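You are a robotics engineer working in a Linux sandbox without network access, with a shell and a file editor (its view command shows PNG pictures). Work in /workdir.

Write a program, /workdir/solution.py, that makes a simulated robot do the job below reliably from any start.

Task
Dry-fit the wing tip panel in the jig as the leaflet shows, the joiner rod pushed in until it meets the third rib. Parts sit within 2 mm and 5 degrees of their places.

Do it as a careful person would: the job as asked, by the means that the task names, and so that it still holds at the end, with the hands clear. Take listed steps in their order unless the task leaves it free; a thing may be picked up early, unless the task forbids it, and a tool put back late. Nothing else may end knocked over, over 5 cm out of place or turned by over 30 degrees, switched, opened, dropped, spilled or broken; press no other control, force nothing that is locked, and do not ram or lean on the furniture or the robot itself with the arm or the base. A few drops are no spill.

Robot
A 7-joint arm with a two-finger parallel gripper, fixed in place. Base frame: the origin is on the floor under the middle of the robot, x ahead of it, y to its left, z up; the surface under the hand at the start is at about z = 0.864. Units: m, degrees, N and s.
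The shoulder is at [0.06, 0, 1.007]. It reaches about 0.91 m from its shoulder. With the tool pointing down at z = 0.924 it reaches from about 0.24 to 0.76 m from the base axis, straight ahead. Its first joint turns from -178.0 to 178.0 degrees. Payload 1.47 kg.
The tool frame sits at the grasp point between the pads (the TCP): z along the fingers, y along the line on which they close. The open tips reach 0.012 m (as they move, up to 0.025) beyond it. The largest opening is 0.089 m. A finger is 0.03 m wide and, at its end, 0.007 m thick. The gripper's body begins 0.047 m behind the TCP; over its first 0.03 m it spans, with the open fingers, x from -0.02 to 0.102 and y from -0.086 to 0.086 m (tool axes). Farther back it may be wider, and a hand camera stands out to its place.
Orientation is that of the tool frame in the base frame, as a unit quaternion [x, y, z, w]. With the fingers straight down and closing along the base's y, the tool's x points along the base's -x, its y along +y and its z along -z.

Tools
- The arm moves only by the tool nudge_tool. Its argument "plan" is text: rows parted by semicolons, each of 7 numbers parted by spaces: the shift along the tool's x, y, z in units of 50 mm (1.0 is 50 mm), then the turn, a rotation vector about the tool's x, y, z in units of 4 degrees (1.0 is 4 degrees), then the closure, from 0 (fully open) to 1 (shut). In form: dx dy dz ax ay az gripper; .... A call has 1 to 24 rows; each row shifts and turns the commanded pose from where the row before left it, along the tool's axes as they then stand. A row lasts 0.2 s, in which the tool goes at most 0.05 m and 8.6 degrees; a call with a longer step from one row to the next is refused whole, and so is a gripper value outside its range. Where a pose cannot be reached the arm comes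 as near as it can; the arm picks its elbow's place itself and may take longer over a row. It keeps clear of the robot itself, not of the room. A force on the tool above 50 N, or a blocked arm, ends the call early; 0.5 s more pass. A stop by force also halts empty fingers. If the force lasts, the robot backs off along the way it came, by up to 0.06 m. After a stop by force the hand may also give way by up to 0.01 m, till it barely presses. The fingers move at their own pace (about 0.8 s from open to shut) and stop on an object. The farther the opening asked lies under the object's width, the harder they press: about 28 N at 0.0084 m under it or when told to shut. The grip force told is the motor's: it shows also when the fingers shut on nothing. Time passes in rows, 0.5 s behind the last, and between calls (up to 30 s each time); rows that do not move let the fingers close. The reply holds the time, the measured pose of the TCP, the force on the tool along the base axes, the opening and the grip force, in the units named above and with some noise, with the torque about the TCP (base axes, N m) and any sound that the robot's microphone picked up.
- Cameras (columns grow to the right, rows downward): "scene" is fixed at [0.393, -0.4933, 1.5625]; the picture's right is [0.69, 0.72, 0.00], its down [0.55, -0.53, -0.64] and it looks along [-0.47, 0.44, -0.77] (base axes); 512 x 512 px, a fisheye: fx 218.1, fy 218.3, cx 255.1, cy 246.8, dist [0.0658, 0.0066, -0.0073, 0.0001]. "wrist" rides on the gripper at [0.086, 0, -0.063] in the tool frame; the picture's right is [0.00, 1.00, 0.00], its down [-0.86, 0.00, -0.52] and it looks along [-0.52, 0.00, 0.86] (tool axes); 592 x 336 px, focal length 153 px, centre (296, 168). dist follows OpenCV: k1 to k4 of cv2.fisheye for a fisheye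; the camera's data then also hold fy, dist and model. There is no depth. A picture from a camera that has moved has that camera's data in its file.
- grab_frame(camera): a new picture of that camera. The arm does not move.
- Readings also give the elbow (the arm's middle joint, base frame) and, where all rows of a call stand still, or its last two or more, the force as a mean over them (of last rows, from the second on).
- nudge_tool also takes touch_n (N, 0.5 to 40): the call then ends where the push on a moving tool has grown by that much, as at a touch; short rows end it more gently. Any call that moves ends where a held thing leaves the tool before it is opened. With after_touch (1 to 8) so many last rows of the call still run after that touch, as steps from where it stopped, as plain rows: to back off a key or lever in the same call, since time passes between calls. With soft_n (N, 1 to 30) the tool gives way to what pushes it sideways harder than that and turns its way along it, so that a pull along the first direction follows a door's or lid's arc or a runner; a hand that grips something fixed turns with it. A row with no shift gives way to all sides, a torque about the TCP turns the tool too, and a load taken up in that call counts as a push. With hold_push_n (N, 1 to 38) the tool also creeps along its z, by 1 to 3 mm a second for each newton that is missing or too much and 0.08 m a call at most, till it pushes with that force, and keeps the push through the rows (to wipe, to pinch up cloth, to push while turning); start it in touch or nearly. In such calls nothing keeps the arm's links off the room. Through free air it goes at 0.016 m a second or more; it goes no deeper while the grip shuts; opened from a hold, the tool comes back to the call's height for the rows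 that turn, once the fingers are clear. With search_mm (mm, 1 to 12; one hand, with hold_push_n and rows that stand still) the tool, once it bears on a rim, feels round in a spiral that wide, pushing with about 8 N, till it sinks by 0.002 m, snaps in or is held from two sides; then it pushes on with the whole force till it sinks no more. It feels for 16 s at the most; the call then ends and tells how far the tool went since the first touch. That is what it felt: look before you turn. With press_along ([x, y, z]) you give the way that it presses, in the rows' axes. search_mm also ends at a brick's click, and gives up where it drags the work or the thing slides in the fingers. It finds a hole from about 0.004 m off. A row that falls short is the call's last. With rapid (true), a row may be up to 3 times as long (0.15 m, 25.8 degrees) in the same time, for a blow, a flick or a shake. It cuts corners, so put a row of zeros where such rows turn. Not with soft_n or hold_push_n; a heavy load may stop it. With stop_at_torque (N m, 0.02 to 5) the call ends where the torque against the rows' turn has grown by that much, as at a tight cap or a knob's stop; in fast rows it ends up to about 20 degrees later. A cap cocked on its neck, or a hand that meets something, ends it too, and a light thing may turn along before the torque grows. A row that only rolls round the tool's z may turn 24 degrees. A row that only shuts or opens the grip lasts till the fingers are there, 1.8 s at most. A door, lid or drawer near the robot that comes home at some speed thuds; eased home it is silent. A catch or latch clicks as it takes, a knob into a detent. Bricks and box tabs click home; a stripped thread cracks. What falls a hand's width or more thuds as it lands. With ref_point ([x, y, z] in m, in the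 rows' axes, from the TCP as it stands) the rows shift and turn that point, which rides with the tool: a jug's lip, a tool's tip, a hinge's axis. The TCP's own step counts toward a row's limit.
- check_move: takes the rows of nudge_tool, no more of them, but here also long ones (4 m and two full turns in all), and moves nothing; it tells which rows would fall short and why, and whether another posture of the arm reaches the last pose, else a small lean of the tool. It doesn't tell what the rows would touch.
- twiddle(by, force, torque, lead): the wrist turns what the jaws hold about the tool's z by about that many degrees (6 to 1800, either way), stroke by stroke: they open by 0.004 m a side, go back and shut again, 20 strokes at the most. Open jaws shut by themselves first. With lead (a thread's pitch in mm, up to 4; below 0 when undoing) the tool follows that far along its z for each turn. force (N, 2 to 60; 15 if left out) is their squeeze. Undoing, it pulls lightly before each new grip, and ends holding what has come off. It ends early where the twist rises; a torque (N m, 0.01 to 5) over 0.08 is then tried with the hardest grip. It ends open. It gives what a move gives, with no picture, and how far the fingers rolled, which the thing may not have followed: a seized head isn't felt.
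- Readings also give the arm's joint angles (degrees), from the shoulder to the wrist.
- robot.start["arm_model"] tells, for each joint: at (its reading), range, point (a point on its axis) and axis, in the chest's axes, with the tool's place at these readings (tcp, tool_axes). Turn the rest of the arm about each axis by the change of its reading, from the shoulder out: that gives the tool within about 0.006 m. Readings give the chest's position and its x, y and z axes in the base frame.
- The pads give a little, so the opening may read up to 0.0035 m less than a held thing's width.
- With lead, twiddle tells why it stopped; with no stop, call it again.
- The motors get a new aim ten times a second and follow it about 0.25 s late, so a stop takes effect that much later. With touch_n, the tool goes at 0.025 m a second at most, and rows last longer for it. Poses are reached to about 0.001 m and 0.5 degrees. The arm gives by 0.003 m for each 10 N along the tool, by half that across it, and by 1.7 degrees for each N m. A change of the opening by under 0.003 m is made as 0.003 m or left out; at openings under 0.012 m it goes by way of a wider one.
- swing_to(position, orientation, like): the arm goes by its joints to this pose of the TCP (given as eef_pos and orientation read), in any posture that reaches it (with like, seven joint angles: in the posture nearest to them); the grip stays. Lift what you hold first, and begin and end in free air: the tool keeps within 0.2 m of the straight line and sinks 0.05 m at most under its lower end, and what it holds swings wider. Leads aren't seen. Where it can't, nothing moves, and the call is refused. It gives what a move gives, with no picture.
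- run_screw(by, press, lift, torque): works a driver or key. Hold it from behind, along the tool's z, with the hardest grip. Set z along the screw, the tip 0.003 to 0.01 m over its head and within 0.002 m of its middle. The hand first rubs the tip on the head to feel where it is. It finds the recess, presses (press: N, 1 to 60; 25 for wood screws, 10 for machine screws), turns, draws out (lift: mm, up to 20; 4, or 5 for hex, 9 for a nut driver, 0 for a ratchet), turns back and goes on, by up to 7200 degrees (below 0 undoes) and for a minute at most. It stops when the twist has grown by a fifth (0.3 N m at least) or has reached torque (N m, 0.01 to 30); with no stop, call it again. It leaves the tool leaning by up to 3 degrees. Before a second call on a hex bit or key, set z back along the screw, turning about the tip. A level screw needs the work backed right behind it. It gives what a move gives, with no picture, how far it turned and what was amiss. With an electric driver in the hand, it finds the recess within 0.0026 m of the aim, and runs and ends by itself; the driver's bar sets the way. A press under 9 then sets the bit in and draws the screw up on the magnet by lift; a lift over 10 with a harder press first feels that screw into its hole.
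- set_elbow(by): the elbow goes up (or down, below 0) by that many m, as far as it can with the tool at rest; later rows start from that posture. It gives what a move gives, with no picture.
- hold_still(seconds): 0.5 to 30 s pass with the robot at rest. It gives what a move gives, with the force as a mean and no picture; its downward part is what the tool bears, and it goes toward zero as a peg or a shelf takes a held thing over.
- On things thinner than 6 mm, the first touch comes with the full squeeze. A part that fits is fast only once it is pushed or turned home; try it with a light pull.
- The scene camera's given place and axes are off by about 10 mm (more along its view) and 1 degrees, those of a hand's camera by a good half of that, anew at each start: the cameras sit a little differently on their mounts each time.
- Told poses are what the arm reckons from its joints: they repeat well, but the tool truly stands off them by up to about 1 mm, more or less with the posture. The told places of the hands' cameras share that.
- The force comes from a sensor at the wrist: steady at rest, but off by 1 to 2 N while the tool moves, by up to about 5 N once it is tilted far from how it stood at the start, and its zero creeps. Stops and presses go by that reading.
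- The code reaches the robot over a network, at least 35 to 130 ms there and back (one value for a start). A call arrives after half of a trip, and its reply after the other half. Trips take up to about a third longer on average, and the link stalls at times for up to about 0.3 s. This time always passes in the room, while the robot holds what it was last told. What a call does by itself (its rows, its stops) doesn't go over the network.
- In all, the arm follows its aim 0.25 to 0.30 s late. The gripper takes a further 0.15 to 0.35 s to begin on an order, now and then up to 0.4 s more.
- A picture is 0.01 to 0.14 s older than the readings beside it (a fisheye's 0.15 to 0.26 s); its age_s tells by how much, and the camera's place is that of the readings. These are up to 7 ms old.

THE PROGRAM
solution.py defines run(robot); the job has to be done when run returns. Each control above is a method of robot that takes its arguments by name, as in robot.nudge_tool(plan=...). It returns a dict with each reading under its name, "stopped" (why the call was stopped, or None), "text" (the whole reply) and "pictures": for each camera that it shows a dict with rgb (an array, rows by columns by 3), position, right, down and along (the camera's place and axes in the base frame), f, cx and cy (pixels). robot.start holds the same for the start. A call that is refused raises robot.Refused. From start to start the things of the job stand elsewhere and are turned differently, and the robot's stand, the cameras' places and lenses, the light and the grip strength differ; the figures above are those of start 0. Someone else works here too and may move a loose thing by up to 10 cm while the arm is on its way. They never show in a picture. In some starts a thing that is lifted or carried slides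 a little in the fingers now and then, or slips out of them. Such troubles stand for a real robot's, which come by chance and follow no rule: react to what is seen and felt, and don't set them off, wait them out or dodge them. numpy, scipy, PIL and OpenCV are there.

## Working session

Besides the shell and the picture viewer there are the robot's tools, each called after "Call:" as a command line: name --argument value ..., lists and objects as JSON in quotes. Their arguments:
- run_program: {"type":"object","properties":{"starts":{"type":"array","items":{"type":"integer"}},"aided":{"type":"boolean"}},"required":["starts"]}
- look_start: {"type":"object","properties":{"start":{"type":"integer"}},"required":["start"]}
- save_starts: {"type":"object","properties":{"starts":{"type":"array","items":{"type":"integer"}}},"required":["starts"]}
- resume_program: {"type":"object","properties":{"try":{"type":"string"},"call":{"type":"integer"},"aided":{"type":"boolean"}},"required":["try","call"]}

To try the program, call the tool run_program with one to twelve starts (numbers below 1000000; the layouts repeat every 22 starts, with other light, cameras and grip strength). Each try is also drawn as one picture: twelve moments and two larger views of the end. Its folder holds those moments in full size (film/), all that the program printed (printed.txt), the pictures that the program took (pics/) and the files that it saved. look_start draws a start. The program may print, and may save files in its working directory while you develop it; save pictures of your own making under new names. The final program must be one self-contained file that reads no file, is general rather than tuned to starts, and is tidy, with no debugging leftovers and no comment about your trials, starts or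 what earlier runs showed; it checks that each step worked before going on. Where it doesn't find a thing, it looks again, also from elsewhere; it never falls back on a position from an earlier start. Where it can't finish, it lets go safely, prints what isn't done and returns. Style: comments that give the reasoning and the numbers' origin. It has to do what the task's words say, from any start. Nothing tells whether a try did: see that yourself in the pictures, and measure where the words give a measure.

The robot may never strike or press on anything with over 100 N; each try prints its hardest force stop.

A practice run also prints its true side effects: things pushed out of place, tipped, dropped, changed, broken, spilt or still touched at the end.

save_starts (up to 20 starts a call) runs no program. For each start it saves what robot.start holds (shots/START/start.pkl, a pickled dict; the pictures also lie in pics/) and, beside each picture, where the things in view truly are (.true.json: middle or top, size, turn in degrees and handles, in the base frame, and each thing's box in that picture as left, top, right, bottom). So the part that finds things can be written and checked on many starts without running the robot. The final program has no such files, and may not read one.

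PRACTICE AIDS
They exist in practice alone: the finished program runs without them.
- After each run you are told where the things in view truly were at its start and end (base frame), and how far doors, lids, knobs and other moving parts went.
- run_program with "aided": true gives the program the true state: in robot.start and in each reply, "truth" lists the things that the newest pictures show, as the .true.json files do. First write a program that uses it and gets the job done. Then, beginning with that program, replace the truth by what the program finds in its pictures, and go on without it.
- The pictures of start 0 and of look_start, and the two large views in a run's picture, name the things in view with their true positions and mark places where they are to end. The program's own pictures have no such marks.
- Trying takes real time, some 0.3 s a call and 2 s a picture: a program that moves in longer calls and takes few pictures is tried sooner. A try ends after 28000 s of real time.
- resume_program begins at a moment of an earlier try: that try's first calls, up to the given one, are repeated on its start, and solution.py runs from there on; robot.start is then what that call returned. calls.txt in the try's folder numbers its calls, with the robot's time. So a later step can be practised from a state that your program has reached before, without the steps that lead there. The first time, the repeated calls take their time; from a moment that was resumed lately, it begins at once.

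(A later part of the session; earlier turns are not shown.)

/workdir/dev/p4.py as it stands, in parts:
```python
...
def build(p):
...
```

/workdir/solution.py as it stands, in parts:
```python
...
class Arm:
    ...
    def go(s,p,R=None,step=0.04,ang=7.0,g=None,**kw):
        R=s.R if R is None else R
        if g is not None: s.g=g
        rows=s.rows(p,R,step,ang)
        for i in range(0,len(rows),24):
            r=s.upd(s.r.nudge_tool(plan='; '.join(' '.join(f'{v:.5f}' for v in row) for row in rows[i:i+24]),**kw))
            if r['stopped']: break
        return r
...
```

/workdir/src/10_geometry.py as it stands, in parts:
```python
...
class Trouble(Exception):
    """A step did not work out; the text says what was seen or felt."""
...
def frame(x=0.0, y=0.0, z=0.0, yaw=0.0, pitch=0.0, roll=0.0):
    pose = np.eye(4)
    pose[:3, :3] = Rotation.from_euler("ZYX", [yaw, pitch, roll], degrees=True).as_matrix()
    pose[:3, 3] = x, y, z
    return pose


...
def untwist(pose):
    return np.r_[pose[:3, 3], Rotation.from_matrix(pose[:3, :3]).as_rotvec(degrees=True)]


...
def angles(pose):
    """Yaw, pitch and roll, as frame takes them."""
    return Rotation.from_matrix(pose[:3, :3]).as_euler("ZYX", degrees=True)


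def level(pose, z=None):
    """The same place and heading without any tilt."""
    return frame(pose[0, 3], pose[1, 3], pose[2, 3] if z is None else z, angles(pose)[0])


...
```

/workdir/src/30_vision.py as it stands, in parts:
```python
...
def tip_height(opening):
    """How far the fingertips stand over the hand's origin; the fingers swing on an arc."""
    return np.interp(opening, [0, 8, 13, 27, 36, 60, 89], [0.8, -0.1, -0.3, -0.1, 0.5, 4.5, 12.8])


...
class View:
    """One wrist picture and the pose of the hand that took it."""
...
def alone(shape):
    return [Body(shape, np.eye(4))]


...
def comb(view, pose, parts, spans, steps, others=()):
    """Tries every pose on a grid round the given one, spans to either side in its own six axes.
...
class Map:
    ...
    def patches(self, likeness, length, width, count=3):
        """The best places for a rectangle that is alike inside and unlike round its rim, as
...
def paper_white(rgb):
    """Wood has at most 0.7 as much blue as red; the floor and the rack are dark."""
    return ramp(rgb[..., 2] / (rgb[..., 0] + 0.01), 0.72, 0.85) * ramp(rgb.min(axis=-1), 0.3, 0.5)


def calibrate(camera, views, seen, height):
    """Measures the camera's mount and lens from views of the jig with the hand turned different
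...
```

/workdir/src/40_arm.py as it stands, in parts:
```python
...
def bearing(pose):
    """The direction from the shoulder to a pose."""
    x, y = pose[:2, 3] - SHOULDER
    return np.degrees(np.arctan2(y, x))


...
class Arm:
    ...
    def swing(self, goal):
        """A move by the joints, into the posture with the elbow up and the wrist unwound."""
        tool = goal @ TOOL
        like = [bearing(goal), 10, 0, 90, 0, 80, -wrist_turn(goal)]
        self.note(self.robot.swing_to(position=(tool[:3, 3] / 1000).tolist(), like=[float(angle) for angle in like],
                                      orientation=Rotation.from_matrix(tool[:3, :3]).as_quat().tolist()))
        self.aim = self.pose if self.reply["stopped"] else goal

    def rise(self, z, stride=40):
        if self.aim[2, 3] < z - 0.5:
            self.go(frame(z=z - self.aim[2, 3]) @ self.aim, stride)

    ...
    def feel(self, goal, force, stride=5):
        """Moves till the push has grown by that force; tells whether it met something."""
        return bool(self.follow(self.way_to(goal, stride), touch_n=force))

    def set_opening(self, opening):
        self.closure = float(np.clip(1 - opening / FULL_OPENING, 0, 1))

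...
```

View /workdir/v/a.png

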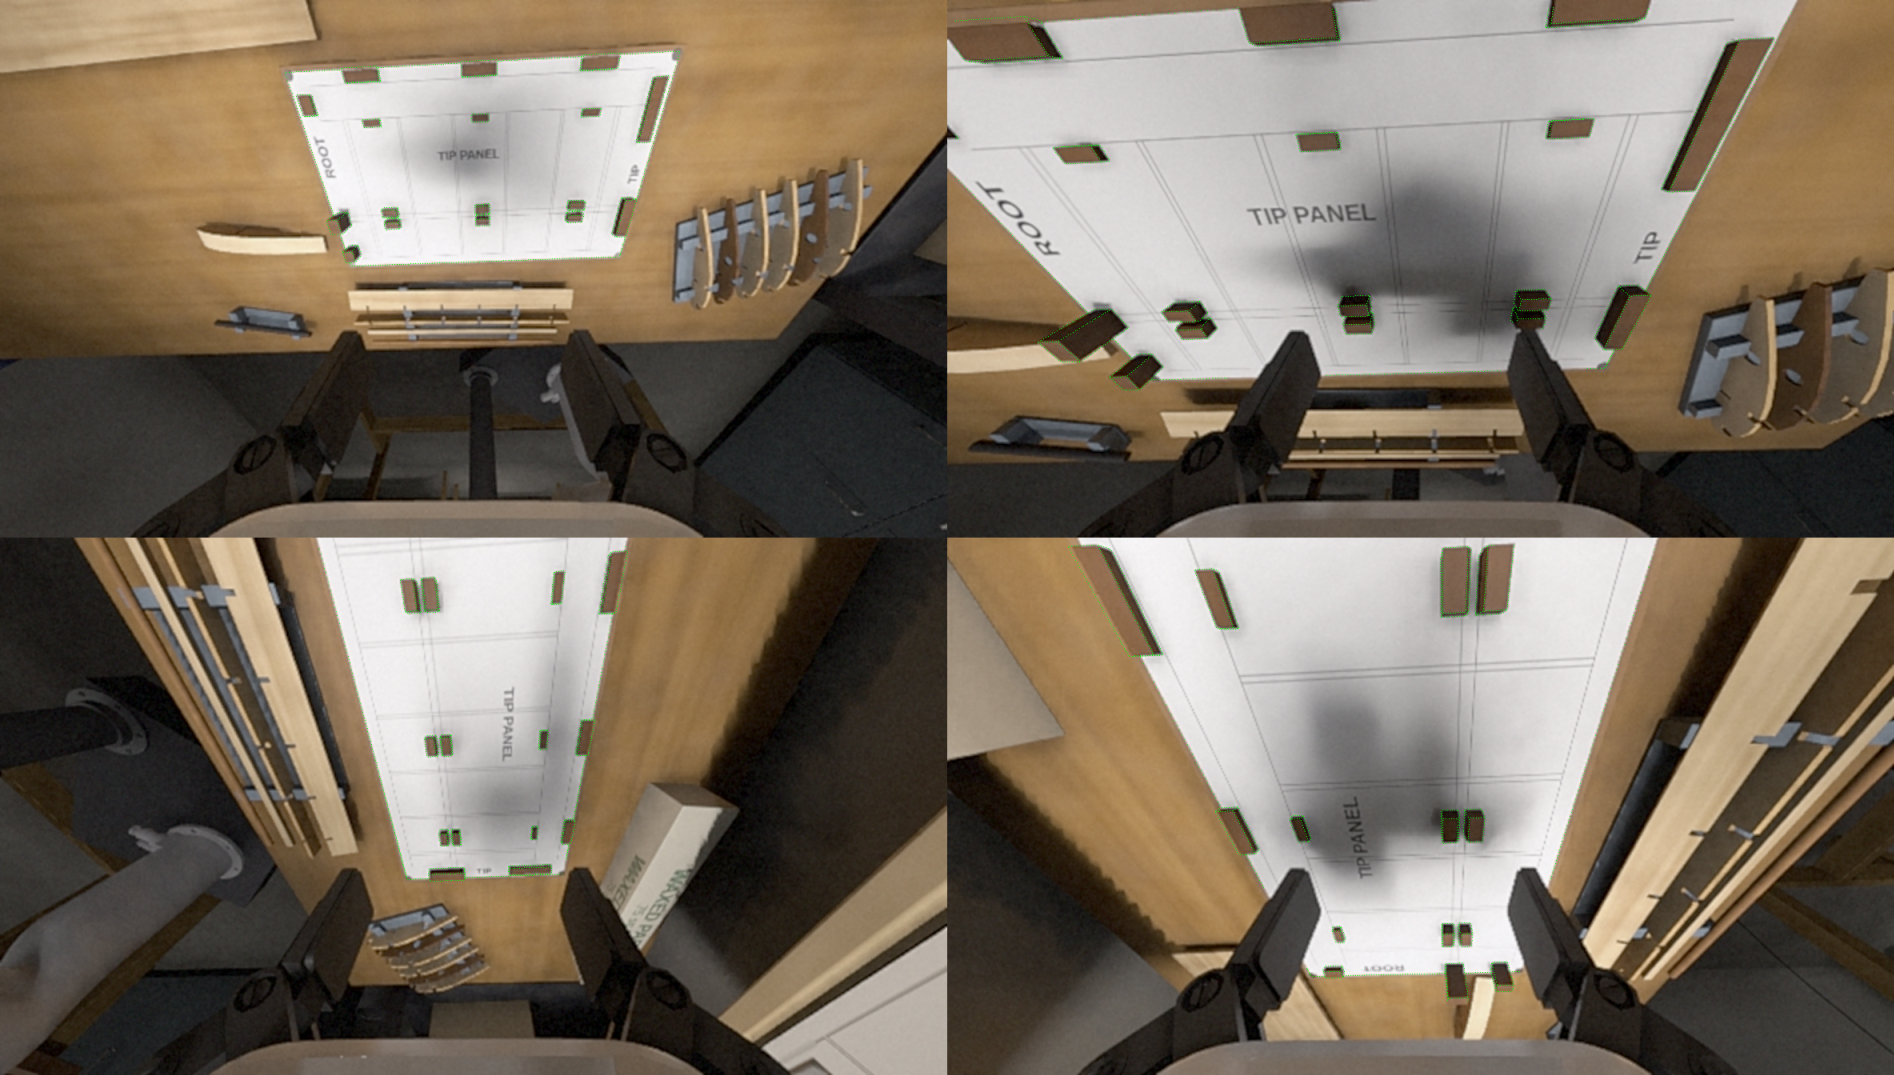

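```bash
cd /workdir; df -h . | tail -1; ls runs/006_start3/pics | head -5; cat runs/006_start3/pics/$(ls runs/006_start3/pics | grep json | sed -n 3p); head -5 runs/006_start3/calls.txt | cut -c1-200; du -sh runs/006_start3/pics runs/006_start3/film
cat > src/50_job.py <<'E'


# ---------------------------------------------------------------- the job

class Job:
    def __init__(self, robot):
        self.arm = Arm(robot)
        self.first_view = View(self.arm.camera, robot.start["pictures"]["wrist"], self.arm.pose, self.arm.opening)
        self.jig = None
        self.bench = BENCH_Z

    def jig_candidates(self):
        """White patches of the plan's size, from where the arm starts and then from all round."""
        arm, view = self.arm, self.first_view
        for turn in (0, 0, 50, -100, 150, -200):
            if view is None:
                arm.swing(frame(*SHOULDER, BENCH_Z + 300, bearing(self.first_view.hand) + turn) @ frame(400))
                view = arm.look()
            plane = Map(view, [*SHOULDER, BENCH_Z + BOARD], 900)
            for contrast, pose in plane.patches(paper_white(plane.rgb), 330, 190, count=2):
                if contrast > 0.35 and norm(pose[:2, 3] - SHOULDER) < 750:
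                    yield pose
            view = None

    def find_jig(self):
        arm = self.arm
        for rough in self.jig_candidates():
            arm.swing(frame(*rough[:2, 3], rough[2, 3] + 200, bearing(rough)) @ frame(-50))
            view = arm.look()
            plane = Map(view, rough[:3, 3], 330)
            rough = plane.patches(paper_white(plane.rgb), 330, 190)[0][1]
            # The blocks on the plan tell the root end from the tip.
            seen = max((self.spot_jig(view, rough @ frame(yaw=yaw), 3) for yaw in (0, 180)), key=lambda f: f.support)
            if seen.support > 0.55:
                return view, seen.pose
        raise Trouble("the jig is nowhere to be seen")

    def spot_jig(self, view, rough, turn):
        pose, _ = comb(view, rough, alone(JIG), (12, 12, 12, 0, 0, turn), (1.5, 1.5, 3, 1, 1, 1))
        return fit([view], pose, alone(JIG), (5, 5, 5, 1, 1, 1), reaches=(3, 2, 1.5, 1.25))

    def survey(self):
        """Finds the jig, feels its height and measures the camera on it."""
        arm = self.arm
        view, rough = self.find_jig()
        views, seen = [view], [rough]
        rough = level(rough)
        arm.set_opening(0)
        for x, y, z, yaw in ((0, -10, 70, 0), (0, -10, 70, 180), (0, -10, 70, 90), (50, 0, 25, 90)):
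            arm.go(rough @ frame(x, y, z, yaw))
            views.append(arm.look())
            found = self.spot_jig(views[-1], rough, 1)
            if found.support < 0.5:
                raise Trouble("the jig was lost from sight")
            seen.append(found.pose)
        if not arm.feel(rough @ frame(50, 0, -15, 90), 1.5):
            raise Trouble("the fingertips did not meet the plan")
        height = arm.pose[2, 3] + tip_height(arm.opening)
        self.jig = level(calibrate(arm.camera, views, seen, height))
        self.bench = height - BOARD
        arm.rise(height + 60)
E
cat > src/90_debug.py <<'E'


# ---------------------------------------------------------------- debug
import pickle, os, time, traceback
np.set_printoptions(precision=2, suppress=True, linewidth=200)
LOG = dict(views=[], calls=[], notes=[])
def six(p): return np.r_[p[:3, 3], angles(p)]
_look = Arm.look
def look(self):
    v = _look(self)
    c = self.camera
    LOG['views'].append(dict(hand=v.hand, opening=self.opening, mount=c.mount, focal=c.focal, centre=c.centre, told=c.told, call=len(LOG['calls'])))
    v.number = len(LOG['views']) - 1
    return v
Arm.look = look
_note = Arm.note
def note(self, reply):
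    _note(self, reply)
    LOG['calls'].append({k: reply.get(k) for k in ('t', 'eef_pos', 'orientation', 'contact_force', 'torque', 'grip_width', 'grasp_force', 'joint angles', 'stopped', 'text')})
Arm.note = note
def dump(): pickle.dump(LOG, open('log.pkl', 'wb'))
E
cat > build.sh <<'E'
#!/bin/bash
# build.sh main.py : program parts + debug hooks + an experiment
cd /workdir; cat src/[1-7]*.py src/90_debug.py "$@" > solution.py; python3 -m py_compile solution.py
E
chmod +x build.sh; mkdir -p exp; cat > exp/e1.py <<'E'
def run(robot):
    job = Job(robot); arm = job.arm
    try:
        print(os.path.exists('/workdir/src'), os.getcwd())
        job.survey(); c = arm.camera; J = job.jig; LOG['jig'] = J
        print('jig', six(J), 'mount', untwist(inv(c.told) @ c.mount), c.focal, c.centre)
        arm.set_opening(88)
        for x, y in ((0, -110), (200, -60), (-270, -60)):
            p = J @ frame(x, y, 190)
            arm.go(frame(*p[:3, 3], angles(J)[0] + 90)); arm.look()
    except Exception: traceback.print_exc()
    dump()
E
./build.sh exp/e1.py
```

```text
/dev/vda        252G  1.7G   80G   3% /
000_scene.json
000_scene.png
000_wrist.json
000_wrist.png
005_wrist.json
{"position": [0.2942, 0.5629, 1.1428], "right": [0.6839, -0.7296, -0.0012], "down": [-0.6246, -0.5864, 0.5159], "along": [-0.3771, -0.352, -0.8567], "f": 153.0, "cx": 296.0, "cy": 168.0, "age_s": 0.026}1 3.9 s swing_to
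2 5.3 s nudge_tool
3 6.4 s nudge_tool
4 6.5 s grab_frame
5 7.7 s nudge_tool
17M	runs/006_start3/pics
2.0M	runs/006_start3/film
```

Call:
run_program --starts '[0,1,2,4,5,8,9,10,14,17,18,20]' --aided true

```text
start 0: the program ran to its end; ended at 31 s after 18 calls; force stops 0; side effects: none; picture: runs/011_start0/film.png
truly, at the start (base frame, m): slotted main spar middle [0.282, 0.33, 0.884], turned -48.0 degrees; notched trailing edge middle [0.307, 0.353, 0.886], turned -48.0 degrees; bored root rib middle [0.566, 0.118, 0.886], turned -72.0 degrees; bored root rib middle [0.54, 0.198, 0.886], turned -72.0 degrees; outer rib middle [0.532, 0.225, 0.886], turned -72.0 degrees; outer rib middle [0.549, 0.172, 0.886], turned -72.0 degrees; outer rib middle [0.558, 0.145, 0.886], turned -72.0 degrees; outer rib middle [0.575, 0.092, 0.886], turned -72.0 degrees; slotted tip block middle [0.028, 0.746, 0.877], turned 132.0 degrees; leading edge dowel middle [0.246, 0.299, 0.883], turned -48.0 degrees; square top spar middle [0.264, 0.314, 0.883], turned -48.0 degrees; carbon joiner rod middle [0.146, 0.624, 0.884], turned -19.0 degrees; rib holder middle [0.551, 0.158, 0.872], turned -72.0 degrees; stick rest middle [0.28, 0.329, 0.873], turned -48.0 degrees; wing panel leaflet middle [0.617, 0.576, 1.179], turned -45.0 degrees; waxed paper carton middle [0.686, 0.432, 0.889], turned -51.0 degrees
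truly, at the end (base frame, m): slotted main spar middle [0.282, 0.33, 0.884], turned -48.0 degrees; notched trailing edge middle [0.307, 0.353, 0.886], turned -48.0 degrees; bored root rib middle [0.566, 0.118, 0.886], turned -72.0 degrees; bored root rib middle [0.54, 0.198, 0.886], turned -72.0 degrees; outer rib middle [0.532, 0.225, 0.886], turned -72.0 degrees; outer rib middle [0.549, 0.172, 0.886], turned -72.0 degrees; outer rib middle [0.558, 0.145, 0.886], turned -72.0 degrees; outer rib middle [0.575, 0.092, 0.886], turned -72.0 degrees; slotted tip block middle [0.028, 0.746, 0.877], turned 132.0 degrees; leading edge dowel middle [0.246, 0.299, 0.883], turned -48.0 degrees; square top spar middle [0.264, 0.314, 0.883], turned -48.0 degrees; carbon joiner rod middle [0.146, 0.624, 0.884], turned -19.0 degrees; joiner rest middle [0.146, 0.625, 0.873], turned -19.0 degrees; balsa sheet middle [0.209, 0.874, 0.872], turned -43.0 degrees; stick rest middle [0.28, 0.329, 0.873], turned -48.0 degrees; balsa sheet middle [0.207, 0.893, 0.869], turned -44.0 degrees
truly, parts that move: upper right workbench drawer slides from 0 (shut) to 300 (open) mm: 0 at the start, 0 to 0 on the way, 0 at the end
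True /workdir/runs/011_start0
jig [409.8  452.48 880.2  -44.65   0.     0.  ] mount [-2.93  5.57 -3.01 -0.29 -0.08 -0.02] 154.3771690067177 [295.56 168.1 ]

start 1: the program ran to its end; ended at 32 s after 17 calls; force stops 0; side effects: none; picture: runs/011_start1/film.png
truly, at the start (base frame, m): slotted main spar middle [0.308, 0.372, 0.884], turned -48.0 degrees; notched trailing edge middle [0.333, 0.395, 0.886], turned -48.0 degrees; bored root rib middle [0.664, 0.244, 0.886], turned -30.0 degrees; bored root rib middle [0.591, 0.286, 0.886], turned -30.0 degrees; outer rib middle [0.567, 0.3, 0.886], turned -30.0 degrees; outer rib middle [0.615, 0.272, 0.886], turned -30.0 degrees; outer rib middle [0.64, 0.258, 0.886], turned -30.0 degrees; outer rib middle [0.688, 0.23, 0.886], turned -30.0 degrees; slotted tip block middle [0.112, 0.791, 0.877], turned 35.0 degrees; leading edge dowel middle [0.273, 0.34, 0.883], turned -48.0 degrees; square top spar middle [0.29, 0.356, 0.883], turned -48.0 degrees; carbon joiner rod middle [0.069, 0.554, 0.884], turned -38.0 degrees
truly, at the end (base frame, m): slotted main spar middle [0.308, 0.372, 0.884], turned -48.0 degrees; notched trailing edge middle [0.333, 0.395, 0.886], turned -48.0 degrees; bored root rib middle [0.664, 0.244, 0.886], turned -30.0 degrees; bored root rib middle [0.591, 0.286, 0.886], turned -30.0 degrees; outer rib middle [0.567, 0.3, 0.886], turned -30.0 degrees; outer rib middle [0.615, 0.272, 0.886], turned -30.0 degrees; outer rib middle [0.64, 0.258, 0.886], turned -30.0 degrees; outer rib middle [0.688, 0.23, 0.886], turned -30.0 degrees; slotted tip block middle [0.112, 0.791, 0.877], turned 35.0 degrees; leading edge dowel middle [0.273, 0.34, 0.883],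 turned -48.0 degrees; square top spar middle [0.29, 0.356, 0.883], turned -48.0 degrees; carbon joiner rod middle [0.069, 0.554, 0.884], turned -38.0 degrees; joiner rest middle [0.069, 0.555, 0.873], turned -38.0 degrees; stick rest middle [0.306, 0.371, 0.873], turned -48.0 degrees; wing panel leaflet middle [0.609, 0.652, 1.179], turned -46.0 degrees; balsa sheet middle [0.209, 0.945, 0.872], turned -43.0 degrees
truly, parts that move: upper right workbench drawer slides from 0 (shut) to 300 (open) mm: 0 at the start, 0 to 0 on the way, 0 at the end
True /workdir/runs/011_start1
jig [410.07 523.51 880.3  -44.87   0.     0.  ] mount [ 2.69 -3.73 -0.68  0.09  0.18 -0.18] 153.2558242430804 [295.53 167.37]
Traceback (most recent call last):
  File "solution.py", line 638, in run
    arm.go(frame(*p[:3, 3], angles(J)[0] + 90)); arm.look()
    ~~~~~~^^^^^^^^^^^^^^^^^^^^^^^^^^^^^^^^^^^^^
  File "solution.py", line 515, in go
    raise Trouble(f"the arm did not get through ({stopped or 'out of reach'})")
<run_path>.Trouble: the arm did not get through (out of reach)

start 2: the program ran to its end; ended at 32 s after 17 calls; force stops 0; side effects: none; picture: runs/011_start2/film.png
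truly, at the start (base frame, m): slotted main spar middle [0.197, 0.34, 0.884], turned -48.0 degrees; notched trailing edge middle [0.223, 0.362, 0.886], turned -48.0 degrees; bored root rib middle [0.528, 0.238, 0.886], turned -36.0 degrees; bored root rib middle [0.46, 0.288, 0.886], turned -36.0 degrees; outer rib middle [0.437, 0.304, 0.886], turned -36.0 degrees; outer rib middle [0.483, 0.271, 0.886], turned -36.0 degrees; outer rib middle [0.506, 0.255, 0.886], turned -36.0 degrees; outer rib middle [0.551, 0.222, 0.886], turned -36.0 degrees; slotted tip block middle [0.075, 0.724, 0.877], turned 169.0 degrees; leading edge dowel middle [0.162, 0.308, 0.883], turned -48.0 degrees; square top spar middle [0.179, 0.324, 0.883], turned -48.0 degrees; carbon joiner rod middle [0.018, 0.508, 0.884], turned -59.0 degrees; stick rest middle [0.196, 0.338, 0.873], turned -48.0 degrees; wing panel leaflet middle [0.524, 0.61, 1.179], turned -45.0 degrees; joiner rest middle [0.018, 0.509, 0.873], turned -59.0 degrees; rib holder middle [0.493, 0.261, 0.872], turned -36.0 degrees
truly, at the end (base frame, m): slotted main spar middle [0.197, 0.34, 0.884], turned -48.0 degrees; notched trailing edge middle [0.223, 0.362, 0.886], turned -48.0 degrees; bored root rib middle [0.528, 0.238, 0.886], turned -36.0 degrees; bored root rib middle [0.46, 0.288, 0.886], turned -36.0 degrees; outer rib middle [0.437, 0.304, 0.886], turned -36.0 degrees; outer rib middle [0.483, 0.271, 0.886], turned -36.0 degrees; outer rib middle [0.506, 0.255, 0.886], turned -36.0 degrees; outer rib middle [0.551, 0.222, 0.886], turned -36.0 degrees; slotted tip block middle [0.075, 0.724, 0.877], turned 169.0 degrees; leading edge dowel middle [0.162, 0.308, 0.883], turned -48.0 degrees; square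 top spar middle [0.179, 0.324, 0.883], turned -48.0 degrees; carbon joiner rod middle [0.018, 0.508, 0.884], turned -59.0 degrees; joiner rest middle [0.018, 0.509, 0.873], turned -59.0 degrees; balsa sheet middle [0.103, 0.909, 0.872], turned -43.0 degrees; stick rest middle [0.196, 0.338, 0.873], turned -48.0 degrees; wing panel leaflet middle [0.524, 0.61, 1.179], turned -45.0 degrees
truly, parts that move: upper right workbench drawer slides from 0 (shut) to 300 (open) mm: 0 at the start, 0 to 0 on the way, 0 at the end
True /workdir/runs/011_start2
jig [303.97 487.95 880.2  -44.95   0.     0.  ] mount [ 0.54  1.9  -8.68 -0.42 -0.24 -0.08] 153.3448243054157 [295.6  167.51]
Traceback (most recent call last):
  File "solution.py", line 638, in run
    arm.go(frame(*p[:3, 3], angles(J)[0] + 90)); arm.look()
    ~~~~~~^^^^^^^^^^^^^^^^^^^^^^^^^^^^^^^^^^^^^
  File "solution.py", line 515, in go
    raise Trouble(f"the arm did not get through ({stopped or 'out of reach'})")
<run_path>.Trouble: the arm did not get through (out of reach)

start 4: the program ran to its end; ended at 31 s after 17 calls; force stops 0; side effects: none; picture: runs/011_start4/film.png
truly, at the start (base frame, m): slotted main spar middle [0.257, 0.366, 0.884], turned -48.0 degrees; notched trailing edge middle [0.282, 0.388, 0.886], turned -48.0 degrees; bored root rib middle [0.544, 0.17, 0.886], turned -29.0 degrees; bored root rib middle [0.471, 0.211, 0.886], turned -29.0 degrees; outer rib middle [0.446, 0.224, 0.886], turned -29.0 degrees; outer rib middle [0.495, 0.197, 0.886], turned -29.0 degrees; outer rib middle [0.52, 0.184, 0.886], turned -29.0 degrees; outer rib middle [0.569, 0.157, 0.886], turned -29.0 degrees; slotted tip block middle [0.195, 0.66, 0.877], turned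 -43.0 degrees; leading edge dowel middle [0.222, 0.334, 0.883], turned -48.0 degrees; square top spar middle [0.239, 0.349, 0.883], turned -48.0 degrees; carbon joiner rod middle [0.058, 0.522, 0.884], turned -27.0 degrees; stick rest middle [0.255, 0.364, 0.873], turned -48.0 degrees; joiner rest middle [0.058, 0.523, 0.873], turned -27.0 degrees
truly, at the end (base frame, m): slotted main spar middle [0.257, 0.366, 0.884], turned -48.0 degrees; notched trailing edge middle [0.282, 0.388, 0.886], turned -48.0 degrees; bored root rib middle [0.544, 0.17, 0.886], turned -29.0 degrees; bored root rib middle [0.471, 0.211, 0.886], turned -29.0 degrees; outer rib middle [0.446, 0.224, 0.886], turned -29.0 degrees; outer rib middle [0.495, 0.197, 0.886], turned -29.0 degrees; outer rib middle [0.52, 0.184, 0.886], turned -29.0 degrees; slotted tip block middle [0.195, 0.66, 0.877], turned -43.0 degrees; leading edge dowel middle [0.222, 0.334, 0.883], turned -48.0 degrees; square top spar middle [0.239, 0.349, 0.883], turned -48.0 degrees; carbon joiner rod middle [0.058, 0.522, 0.884], turned -27.0 degrees; joiner rest middle [0.058, 0.523, 0.873], turned -27.0 degrees; balsa sheet middle [0.174, 0.909, 0.872], turned -43.0 degrees; stick rest middle [0.255, 0.364, 0.873], turned -48.0 degrees; balsa sheet middle [0.171, 0.928, 0.869], turned -44.0 degrees; balsa sheet middle [0.169, 0.948, 0.866], turned -46.0 degrees
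True /workdir/runs/011_start4
jig [374.28 488.24 880.9  -44.8    0.     0.  ] mount [-0.9   2.97  1.75 -1.    0.01  0.24] 153.82410801148063 [295.56 167.67]
Traceback (most recent call last):
  File "solution.py", line 638, in run
    arm.go(frame(*p[:3, 3], angles(J)[0] + 90)); arm.look()
    ~~~~~~^^^^^^^^^^^^^^^^^^^^^^^^^^^^^^^^^^^^^
  File "solution.py", line 515, in go
    raise Trouble(f"the arm did not get through ({stopped or 'out of reach'})")
<run_path>.Trouble: the arm did not get through (out of reach)

start 5: the program ran to its end; ended at 34 s after 17 calls; force stops 0; side effects: none; picture: runs/011_start5/film.png
truly, at the start (base frame, m): slotted main spar middle [0.152, 0.383, 0.884], turned -38.0 degrees; notched trailing edge middle [0.173, 0.409, 0.886], turned -38.0 degrees; bored root rib middle [0.449, 0.129, 0.886], turned -65.0 degrees; bored root rib middle [0.414, 0.206, 0.886], turned -65.0 degrees; outer rib middle [0.402, 0.231, 0.886], turned -65.0 degrees; outer rib middle [0.425, 0.18, 0.886], turned -65.0 degrees; outer rib middle [0.437, 0.155, 0.886], turned -65.0 degrees; outer rib middle [0.46, 0.104, 0.886], turned -65.0 degrees; slotted tip block middle [0.07, 0.71, 0.877], turned -160.0 degrees; leading edge dowel middle [0.122, 0.346, 0.883], turned -38.0 degrees; square top spar middle [0.137, 0.364, 0.883], turned -38.0 degrees; carbon joiner rod middle [-0.051, 0.564, 0.884], turned -29.0 degrees; rib holder middle [0.429, 0.166, 0.872], turned -65.0 degrees
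truly, at the end (base frame, m): slotted main spar middle [0.152, 0.383, 0.884], turned -38.0 degrees; notched trailing edge middle [0.173, 0.409, 0.886], turned -38.0 degrees; bored root rib middle [0.449, 0.129, 0.886], turned -65.0 degrees; bored root rib middle [0.414, 0.206, 0.886], turned -65.0 degrees; outer rib middle [0.402, 0.231, 0.886], turned -65.0 degrees; outer rib middle [0.425, 0.18, 0.886], turned -65.0 degrees; outer rib middle [0.437, 0.155, 0.886], turned -65.0 degrees; outer rib middle [0.46, 0.104, 0.886], turned -65.0 degrees; slotted tip block middle [0.07, 0.71, 0.877], turned -160.0 degrees; leading edge dowel middle [0.122, 0.346, 0.883], turned -38.0 degrees; square top spar middle [0.137, 0.364, 0.883], turned -38.0 degrees; carbon joiner rod middle [-0.051, 0.564, 0.884], turned -29.0 degrees; joiner rest middle [-0.05, 0.565, 0.873], turned -29.0 degrees; stick rest middle [0.151, 0.381, 0.873], turned -38.0 degrees; balsa sheet middle [0.103, 0.909, 0.872], turned -43.0 degrees; balsa sheet middle [0.101, 0.928, 0.869], turned -44.0 degrees
True /workdir/runs/011_start5
jig [304.52 488.79 881.6  -45.05   0.     0.  ] mount [-6.    7.16 -5.41 -0.4  -0.33  0.42] 156.22376828768816 [295.63 169.16]
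Traceback (most recent call last):
  File "solution.py", line 638, in run
    arm.go(frame(*p[:3, 3], angles(J)[0] + 90)); arm.look()
    ~~~~~~^^^^^^^^^^^^^^^^^^^^^^^^^^^^^^^^^^^^^
  File "solution.py", line 515, in go
    raise Trouble(f"the arm did not get through ({stopped or 'out of reach'})")
<run_path>.Trouble: the arm did not get through (out of reach)

start 8: the program ran to its end; ended at 31 s after 17 calls; force stops 0; side effects: none; picture: runs/011_start8/film.png
truly, at the start (base frame, m): slotted main spar middle [0.132, 0.476, 0.884], turned -50.0 degrees; notched trailing edge middle [0.158, 0.498, 0.886], turned -50.0 degrees; bored root rib middle [0.398, 0.259, 0.886], turned -56.0 degrees; bored root rib middle [0.351, 0.329, 0.886], turned -56.0 degrees; outer rib middle [0.335, 0.352, 0.886], turned -56.0 degrees; outer rib middle [0.366, 0.306, 0.886], turned -56.0 degrees; outer rib middle [0.382, 0.283, 0.886], turned -56.0 degrees; outer rib middle [0.413, 0.236, 0.886], turned -56.0 degrees; slotted tip block middle [0.059, 0.777, 0.877], turned 130.0 degrees; leading edge dowel middle [0.096, 0.446, 0.883], turned -50.0 degrees; square top spar middle [0.114, 0.461, 0.883], turned -50.0 degrees; carbon joiner rod middle [-0.058, 0.635, 0.884], turned -32.0 degrees; stick rest middle [0.131, 0.475, 0.873], turned -50.0 degrees; joiner rest middle [-0.058, 0.636, 0.873], turned -32.0 degrees
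truly, at the end (base frame, m): slotted main spar middle [0.132, 0.476, 0.884], turned -50.0 degrees; notched trailing edge middle [0.158, 0.498, 0.886], turned -50.0 degrees; bored root rib middle [0.398, 0.259, 0.886], turned -56.0 degrees; bored root rib middle [0.351, 0.329, 0.886], turned -56.0 degrees; outer rib middle [0.335, 0.352, 0.886], turned -56.0 degrees; outer rib middle [0.366, 0.306, 0.886], turned -56.0 degrees; outer rib middle [0.382, 0.283, 0.886], turned -56.0 degrees; outer rib middle [0.413, 0.236, 0.886], turned -56.0 degrees; slotted tip block middle [0.059, 0.777, 0.877], turned 130.0 degrees; leading edge dowel middle [0.096, 0.446, 0.883], turned -50.0 degrees; square top spar middle [0.114, 0.461, 0.883], turned -50.0 degrees; carbon joiner rod middle [-0.058, 0.635, 0.884], turned -32.0 degrees; stick rest middle [0.131, 0.475, 0.873], turned -50.0 degrees; joiner rest middle [-0.058, 0.636, 0.873], turned -32.0 degrees; wing panel leaflet middle [0.476, 0.717, 1.179], turned -45.0 degrees; waxed paper carton middle [0.544, 0.573, 0.889], turned -51.0 degrees
True /workdir/runs/011_start8
jig [268.68 593.52 879.8  -44.71   0.     0.  ] mount [ 1.89 -4.35  0.7  -0.05 -0.55 -0.43] 153.82557827901604 [295.29 167.87]
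Traceback (most recent call last):
  File "solution.py", line 638, in run
    arm.go(frame(*p[:3, 3], angles(J)[0] + 90)); arm.look()
    ~~~~~~^^^^^^^^^^^^^^^^^^^^^^^^^^^^^^^^^^^^^
  File "solution.py", line 515, in go
    raise Trouble(f"the arm did not get through ({stopped or 'out of reach'})")
<run_path>.Trouble: the arm did not get through (out of reach)

start 9: the program ran to its end; ended at 33 s after 17 calls; force stops 0; side effects: none; picture: runs/011_start9/film.png
truly, at the start (base frame, m): slotted main spar middle [0.289, 0.392, 0.884], turned -52.0 degrees; notched trailing edge middle [0.315, 0.413, 0.886], turned -52.0 degrees; bored root rib middle [0.582, 0.19, 0.886], turned -27.0 degrees; bored root rib middle [0.507, 0.228, 0.886], turned -27.0 degrees; outer rib middle [0.482, 0.241, 0.886], turned -27.0 degrees; outer rib middle [0.532, 0.216, 0.886], turned -27.0 degrees; outer rib middle [0.557, 0.203, 0.886], turned -27.0 degrees; outer rib middle [0.607, 0.178, 0.886], turned -27.0 degrees; slotted tip block middle [0.066, 0.771, 0.877], turned -99.0 degrees; leading edge dowel middle [0.251, 0.363, 0.883], turned -52.0 degrees; square top spar middle [0.27, 0.377, 0.883], turned -52.0 degrees; carbon joiner rod middle [0.152, 0.631, 0.884], turned -59.0 degrees; rib holder middle [0.543, 0.207, 0.872], turned -27.0 degrees
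truly, at the end (base frame, m): slotted main spar middle [0.289, 0.392, 0.884], turned -52.0 degrees; notched trailing edge middle [0.315, 0.413, 0.886], turned -52.0 degrees; bored root rib middle [0.582, 0.19, 0.886], turned -27.0 degrees; bored root rib middle [0.507, 0.228, 0.886], turned -27.0 degrees; outer rib middle [0.482, 0.241, 0.886], turned -27.0 degrees; outer rib middle [0.532, 0.216, 0.886], turned -27.0 degrees; outer rib middle [0.557, 0.203, 0.886], turned -27.0 degrees; outer rib middle [0.607, 0.178, 0.886], turned -27.0 degrees; slotted tip block middle [0.066, 0.771, 0.877], turned -99.0 degrees; leading edge dowel middle [0.251, 0.363, 0.883], turned -52.0 degrees; square top spar middle [0.27, 0.377, 0.883], turned -52.0 degrees; carbon joiner rod middle [0.152, 0.631, 0.884], turned -59.0 degrees; joiner rest middle [0.153, 0.632, 0.873], turned -59.0 degrees; stick rest middle [0.287, 0.391, 0.873], turned -52.0 degrees; wing panel leaflet middle [0.617, 0.646, 1.179], turned -45.0 degrees; balsa sheet middle [0.209, 0.945, 0.872], turned -43.0 degrees
True /workdir/runs/011_start9
jig [409.59 523.19 877.7  -44.72   0.     0.  ] mount [-3.38  2.64  8.49  0.05 -0.21 -0.16] 154.00026765590064 [295.44 167.7 ]
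Traceback (most recent call last):
  File "solution.py", line 638, in run
    arm.go(frame(*p[:3, 3], angles(J)[0] + 90)); arm.look()
    ~~~~~~^^^^^^^^^^^^^^^^^^^^^^^^^^^^^^^^^^^^^
  File "solution.py", line 515, in go
    raise Trouble(f"the arm did not get through ({stopped or 'out of reach'})")
<run_path>.Trouble: the arm did not get through (out of reach)

start 10: the program ran to its end; ended at 29 s after 17 calls; force stops 0; side effects: none; picture: runs/011_start10/film.png
truly, at the start (base frame, m): slotted main spar middle [0.19, 0.489, 0.884], turned -54.0 degrees; notched trailing edge middle [0.217, 0.508, 0.886], turned -54.0 degrees; bored root rib middle [0.541, 0.274, 0.886], turned -80.0 degrees; bored root rib middle [0.527, 0.356, 0.886], turned -80.0 degrees; outer rib middle [0.522, 0.384, 0.886], turned -80.0 degrees; outer rib middle [0.532, 0.329, 0.886], turned -80.0 degrees; outer rib middle [0.536, 0.301, 0.886], turned -80.0 degrees; outer rib middle [0.546, 0.246, 0.886], turned -80.0 degrees; slotted tip block middle [0.12, 0.768, 0.877], turned -101.0 degrees; leading edge dowel middle [0.151, 0.461, 0.883], turned -54.0 degrees; square top spar middle [0.17, 0.475, 0.883], turned -54.0 degrees; carbon joiner rod middle [-0.004, 0.654, 0.884], turned -58.0 degrees; stick rest middle [0.188, 0.487, 0.873], turned -54.0 degrees; joiner rest middle [-0.003, 0.654, 0.873], turned -58.0 degrees; wing panel leaflet middle [0.553, 0.714, 1.179], turned -44.0 degrees; rib holder middle [0.532, 0.315, 0.872], turned -80.0 degrees
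truly, at the end (base frame, m): slotted main spar middle [0.19, 0.489, 0.884], turned -54.0 degrees; notched trailing edge middle [0.217, 0.508, 0.886], turned -54.0 degrees; bored root rib middle [0.541, 0.274, 0.886], turned -80.0 degrees; bored root rib middle [0.527, 0.356, 0.886], turned -80.0 degrees; outer rib middle [0.522, 0.384, 0.886], turned -80.0 degrees; outer rib middle [0.532, 0.329, 0.886], turned -80.0 degrees; outer rib middle [0.536, 0.301, 0.886], turned -80.0 degrees; outer rib middle [0.546, 0.246, 0.886], turned -80.0 degrees; slotted tip block middle [0.12, 0.768, 0.877], turned -101.0 degrees; leading edge dowel middle [0.151, 0.461, 0.883], turned -54.0 degrees; square top spar middle [0.17, 0.475, 0.883], turned -54.0 degrees; carbon joiner rod middle [-0.004, 0.654, 0.884], turned -58.0 degrees; stick rest middle [0.188, 0.487, 0.873], turned -54.0 degrees; wing panel leaflet middle [0.553, 0.714, 1.179], turned -44.0 degrees; joiner rest middle [-0.003, 0.654, 0.873], turned -58.0 degrees; waxed paper carton middle [0.615, 0.573, 0.889], turned -51.0 degrees
True /workdir/runs/011_start10
jig [338.95 593.94 880.1  -44.41   0.     0.  ] mount [-1.71 -3.89 -2.9  -0.09  0.07 -0.62] 155.21616654479737 [295.5  168.45]
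Traceback (most recent call last):
  File "solution.py", line 638, in run
    arm.go(frame(*p[:3, 3], angles(J)[0] + 90)); arm.look()
    ~~~~~~^^^^^^^^^^^^^^^^^^^^^^^^^^^^^^^^^^^^^
  File "solution.py", line 515, in go
    raise Trouble(f"the arm did not get through ({stopped or 'out of reach'})")
<run_path>.Trouble: the arm did not get through (out of reach)

start 14: the program ran to its end; ended at 32 s after 17 calls; force stops 0; side effects: none; picture: runs/011_start14/film.png
truly, at the start (base frame, m): slotted main spar middle [0.273, 0.423, 0.884], turned -45.0 degrees; notched trailing edge middle [0.297, 0.447, 0.886], turned -45.0 degrees; bored root rib middle [0.632, 0.251, 0.886], turned -16.0 degrees; bored root rib middle [0.552, 0.275, 0.886], turned -16.0 degrees; outer rib middle [0.525, 0.283, 0.886], turned -16.0 degrees; outer rib middle [0.579, 0.267, 0.886], turned -16.0 degrees; outer rib middle [0.606, 0.259, 0.886], turned -16.0 degrees; outer rib middle [0.659, 0.244, 0.886], turned -16.0 degrees; slotted tip block middle [0.156, 0.689, 0.877], turned -103.0 degrees; leading edge dowel middle [0.24, 0.389, 0.883], turned -45.0 degrees; square top spar middle [0.256, 0.406, 0.883], turned -45.0 degrees; carbon joiner rod middle [0.082, 0.632, 0.884], turned -60.0 degrees; rib holder middle [0.591, 0.261, 0.872], turned -16.0 degrees; stick rest middle [0.272, 0.421, 0.873], turned -45.0 degrees
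truly, at the end (base frame, m): slotted main spar middle [0.273, 0.423, 0.884], turned -45.0 degrees; notched trailing edge middle [0.297, 0.447, 0.886], turned -45.0 degrees; bored root rib middle [0.632, 0.251, 0.886], turned -16.0 degrees; bored root rib middle [0.552, 0.275, 0.886], turned -16.0 degrees; outer rib middle [0.525, 0.283, 0.886], turned -16.0 degrees; outer rib middle [0.579, 0.267, 0.886], turned -16.0 degrees; outer rib middle [0.606, 0.259, 0.886], turned -16.0 degrees; outer rib middle [0.659, 0.244, 0.886], turned -16.0 degrees; slotted tip block middle [0.156, 0.689, 0.877], turned -103.0 degrees; leading edge dowel middle [0.24, 0.389, 0.883], turned -45.0 degrees; square top spar middle [0.256, 0.406, 0.883], turned -45.0 degrees; carbon joiner rod middle [0.082, 0.632, 0.884], turned -60.0 degrees; joiner rest middle [0.083, 0.633, 0.873], turned -60.0 degrees; stick rest middle [0.272, 0.421, 0.873], turned -45.0 degrees; wing panel leaflet middle [0.614, 0.648, 1.179], turned -46.0 degrees; balsa sheet middle [0.209, 0.945, 0.872], turned -43.0 degrees
True /workdir/runs/011_start14
jig [409.74 523.16 880.3  -44.51   0.     0.  ] mount [-2.6   0.61  2.18 -0.07  0.27 -0.78] 156.06391599150558 [295.56 168.8 ]
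Traceback (most recent call last):
  File "solution.py", line 638, in run
    arm.go(frame(*p[:3, 3], angles(J)[0] + 90)); arm.look()
    ~~~~~~^^^^^^^^^^^^^^^^^^^^^^^^^^^^^^^^^^^^^
  File "solution.py", line 515, in go
    raise Trouble(f"the arm did not get through ({stopped or 'out of reach'})")
<run_path>.Trouble: the arm did not get through (out of reach)

start 17: the program ran to its end; ended at 31 s after 17 calls; force stops 0; side effects: none; picture: runs/011_start17/film.png
truly, at the start (base frame, m): slotted main spar middle [0.175, 0.431, 0.884], turned -52.0 degrees; notched trailing edge middle [0.202, 0.452, 0.886], turned -52.0 degrees; bored root rib middle [0.522, 0.392, 0.886], turned -44.0 degrees; bored root rib middle [0.462, 0.451, 0.886], turned -44.0 degrees; outer rib middle [0.442, 0.471, 0.886], turned -44.0 degrees; outer rib middle [0.482, 0.432, 0.886], turned -44.0 degrees; outer rib middle [0.502, 0.412, 0.886], turned -44.0 degrees; outer rib middle [0.542, 0.373, 0.886], turned -44.0 degrees; slotted tip block middle [-0.084, 0.769, 0.877], turned 125.0 degrees; leading edge dowel middle [0.137, 0.402, 0.883], turned -52.0 degrees; square top spar middle [0.156, 0.416, 0.883], turned -52.0 degrees; carbon joiner rod middle [0.02, 0.707, 0.884], turned -63.0 degrees; stick rest middle [0.173, 0.43, 0.873], turned -52.0 degrees; wing panel leaflet middle [0.476, 0.717, 1.179], turned -45.0 degrees; joiner rest middle [0.021, 0.707, 0.873], turned -63.0 degrees; rib holder middle [0.491, 0.42, 0.872], turned -44.0 degrees
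truly, at the end (base frame, m): slotted main spar middle [0.175, 0.431, 0.884], turned -52.0 degrees; notched trailing edge middle [0.202, 0.452, 0.886], turned -52.0 degrees; bored root rib middle [0.522, 0.392, 0.886], turned -44.0 degrees; bored root rib middle [0.462, 0.451, 0.886], turned -44.0 degrees; outer rib middle [0.442, 0.471, 0.886], turned -44.0 degrees; outer rib middle [0.482, 0.432, 0.886], turned -44.0 degrees; outer rib middle [0.502, 0.412, 0.886], turned -44.0 degrees; outer rib middle [0.542, 0.373, 0.886], turned -44.0 degrees; slotted tip block middle [-0.084, 0.769, 0.877], turned 125.0 degrees; leading edge dowel middle [0.137, 0.402, 0.883], turned -52.0 degrees; square top spar middle [0.156, 0.416, 0.883], turned -52.0 degrees; carbon joiner rod middle [0.02, 0.707, 0.884], turned -63.0 degrees; joiner rest middle [0.021, 0.707, 0.873], turned -63.0 degrees; stick rest middle [0.173, 0.43, 0.873], turned -52.0 degrees; wing panel leaflet middle [0.476, 0.717, 1.179], turned -45.0 degrees
True /workdir/runs/011_start17
jig [268.34 593.75 880.2  -44.4    0.     0.  ] mount [-3.29 -3.13 -4.56 -0.07 -0.65 -0.42] 154.2136189888181 [295.48 167.84]
Traceback (most recent call last):
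  File "solution.py", line 638, in run
    arm.go(frame(*p[:3, 3], angles(J)[0] + 90)); arm.look()
    ~~~~~~^^^^^^^^^^^^^^^^^^^^^^^^^^^^^^^^^^^^^
  File "solution.py", line 515, in go
    raise Trouble(f"the arm did not get through ({stopped or 'out of reach'})")
<run_path>.Trouble: the arm did not get through (out of reach)

start 18: the program ran to its end; ended at 32 s after 17 calls; force stops 0; side effects: none; picture: runs/011_start18/film.png
truly, at the start (base frame, m): slotted main spar middle [0.476, 0.179, 0.884], turned -95.0 degrees; notched trailing edge middle [0.51, 0.176, 0.886], turned -95.0 degrees; bored root rib middle [0.683, -0.133, 0.886], turned -77.0 degrees; bored root rib middle [0.664, -0.051, 0.886], turned -77.0 degrees; outer rib middle [0.658, -0.024, 0.886], turned -77.0 degrees; outer rib middle [0.67, -0.078, 0.886], turned -77.0 degrees; outer rib middle [0.677, -0.105, 0.886], turned -77.0 degrees; outer rib middle [0.69, -0.16, 0.886], turned -77.0 degrees; slotted tip block middle [0.471, 0.578, 0.877], turned 5.0 degrees; leading edge dowel middle [0.429, 0.183, 0.883], turned -95.0 degrees; square top spar middle [0.453, 0.181, 0.883], turned -95.0 degrees; carbon joiner rod middle [0.526, 0.573, 0.884], turned -97.0 degrees; stick rest middle [0.474, 0.179, 0.873], turned -95.0 degrees; joiner rest middle [0.527, 0.572, 0.873], turned -97.0 degrees
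truly, at the end (base frame, m): slotted main spar middle [0.476, 0.179, 0.884], turned -95.0 degrees; notched trailing edge middle [0.51, 0.176, 0.886], turned -95.0 degrees; bored root rib middle [0.683, -0.133, 0.886], turned -77.0 degrees; bored root rib middle [0.664, -0.051, 0.886], turned -77.0 degrees; outer rib middle [0.658, -0.024, 0.886], turned -77.0 degrees; outer rib middle [0.67, -0.078, 0.886], turned -77.0 degrees; outer rib middle [0.677, -0.105, 0.886], turned -77.0 degrees; outer rib middle [0.69, -0.16, 0.886], turned -77.0 degrees; slotted tip block middle [0.471, 0.578, 0.877], turned 5.0 degrees; leading edge dowel middle [0.429, 0.183, 0.883], turned -95.0 degrees; square top spar middle [0.453, 0.181, 0.883], turned -95.0 degrees; carbon joiner rod middle [0.526, 0.573, 0.884], turned -97.0 degrees; stick rest middle [0.474, 0.179, 0.873], turned -95.0 degrees; wing panel leaflet middle [0.895, 0.164, 1.179], turned -89.0 degrees; joiner rest middle [0.527, 0.572, 0.873], turned -97.0 degrees; waxed paper carton middle [0.84, 0.02, 0.889], turned -96.0 degrees
True /workdir/runs/011_start18
jig [659.76 229.93 880.3  -90.09   0.     0.  ] mount [ 5.97 -6.7  -0.08 -0.38  0.08 -0.37] 153.5577611321047 [295.55 167.65]
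Traceback (most recent call last):
  File "solution.py", line 638, in run
    arm.go(frame(*p[:3, 3], angles(J)[0] + 90)); arm.look()
    ~~~~~~^^^^^^^^^^^^^^^^^^^^^^^^^^^^^^^^^^^^^
  File "solution.py", line 515, in go
    raise Trouble(f"the arm did not get through ({stopped or 'out of reach'})")
<run_path>.Trouble: the arm did not get through (out of reach)

start 20: the program ran to its end; ended at 31 s after 17 calls; force stops 0; side effects: none; picture: runs/011_start20/film.png
truly, at the start (base frame, m): slotted main spar middle [0.285, 0.389, 0.884], turned -37.0 degrees; notched trailing edge middle [0.306, 0.416, 0.886], turned -37.0 degrees; bored root rib middle [0.643, 0.316, 0.886], turned -12.0 degrees; bored root rib middle [0.561, 0.333, 0.886], turned -12.0 degrees; outer rib middle [0.533, 0.339, 0.886], turned -12.0 degrees; outer rib middle [0.588, 0.327, 0.886], turned -12.0 degrees; outer rib middle [0.615, 0.321, 0.886], turned -12.0 degrees; outer rib middle [0.67, 0.31, 0.886], turned -12.0 degrees; slotted tip block middle [0.154, 0.762, 0.877], turned -8.0 degrees; leading edge dowel middle [0.257, 0.351, 0.883], turned -37.0 degrees; square top spar middle [0.271, 0.37, 0.883], turned -37.0 degrees; carbon joiner rod middle [0.063, 0.556, 0.884], turned -53.0 degrees
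truly, at the end (base frame, m): slotted main spar middle [0.285, 0.389, 0.884], turned -37.0 degrees; notched trailing edge middle [0.306, 0.416, 0.886], turned -37.0 degrees; bored root rib middle [0.561, 0.333, 0.886], turned -12.0 degrees; outer rib middle [0.533, 0.339, 0.886], turned -12.0 degrees; outer rib middle [0.588, 0.327, 0.886], turned -12.0 degrees; outer rib middle [0.615, 0.321, 0.886], turned -12.0 degrees; slotted tip block middle [0.154, 0.762, 0.877], turned -8.0 degrees; leading edge dowel middle [0.257, 0.351, 0.883], turned -37.0 degrees; square top spar middle [0.271, 0.37, 0.883], turned -37.0 degrees; carbon joiner rod middle [0.063, 0.556, 0.884], turned -53.0 degrees; joiner rest middle [0.064, 0.557, 0.873], turned -53.0 degrees; stick rest middle [0.284, 0.388, 0.873], turned -37.0 degrees; wing panel leaflet middle [0.582, 0.674, 1.179], turned -46.0 degrees; balsa sheet middle [0.174, 0.98, 0.872], turned -43.0 degrees
True /workdir/runs/011_start20
jig [374.44 558.36 880.   -44.42   0.     0.  ] mount [-5.77  2.04 -1.44 -0.38  0.36 -0.72] 155.60871976876106 [295.62 168.68]
Traceback (most recent call last):
  File "solution.py", line 638, in run
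    arm.go(frame(*p[:3, 3], angles(J)[0] + 90)); arm.look()
    ~~~~~~^^^^^^^^^^^^^^^^^^^^^^^^^^^^^^^^^^^^^
  File "solution.py", line 515, in go
    raise Trouble(f"the arm did not get through ({stopped or 'out of reach'})")
<run_path>.Trouble: the arm did not get through (out of reach)
```

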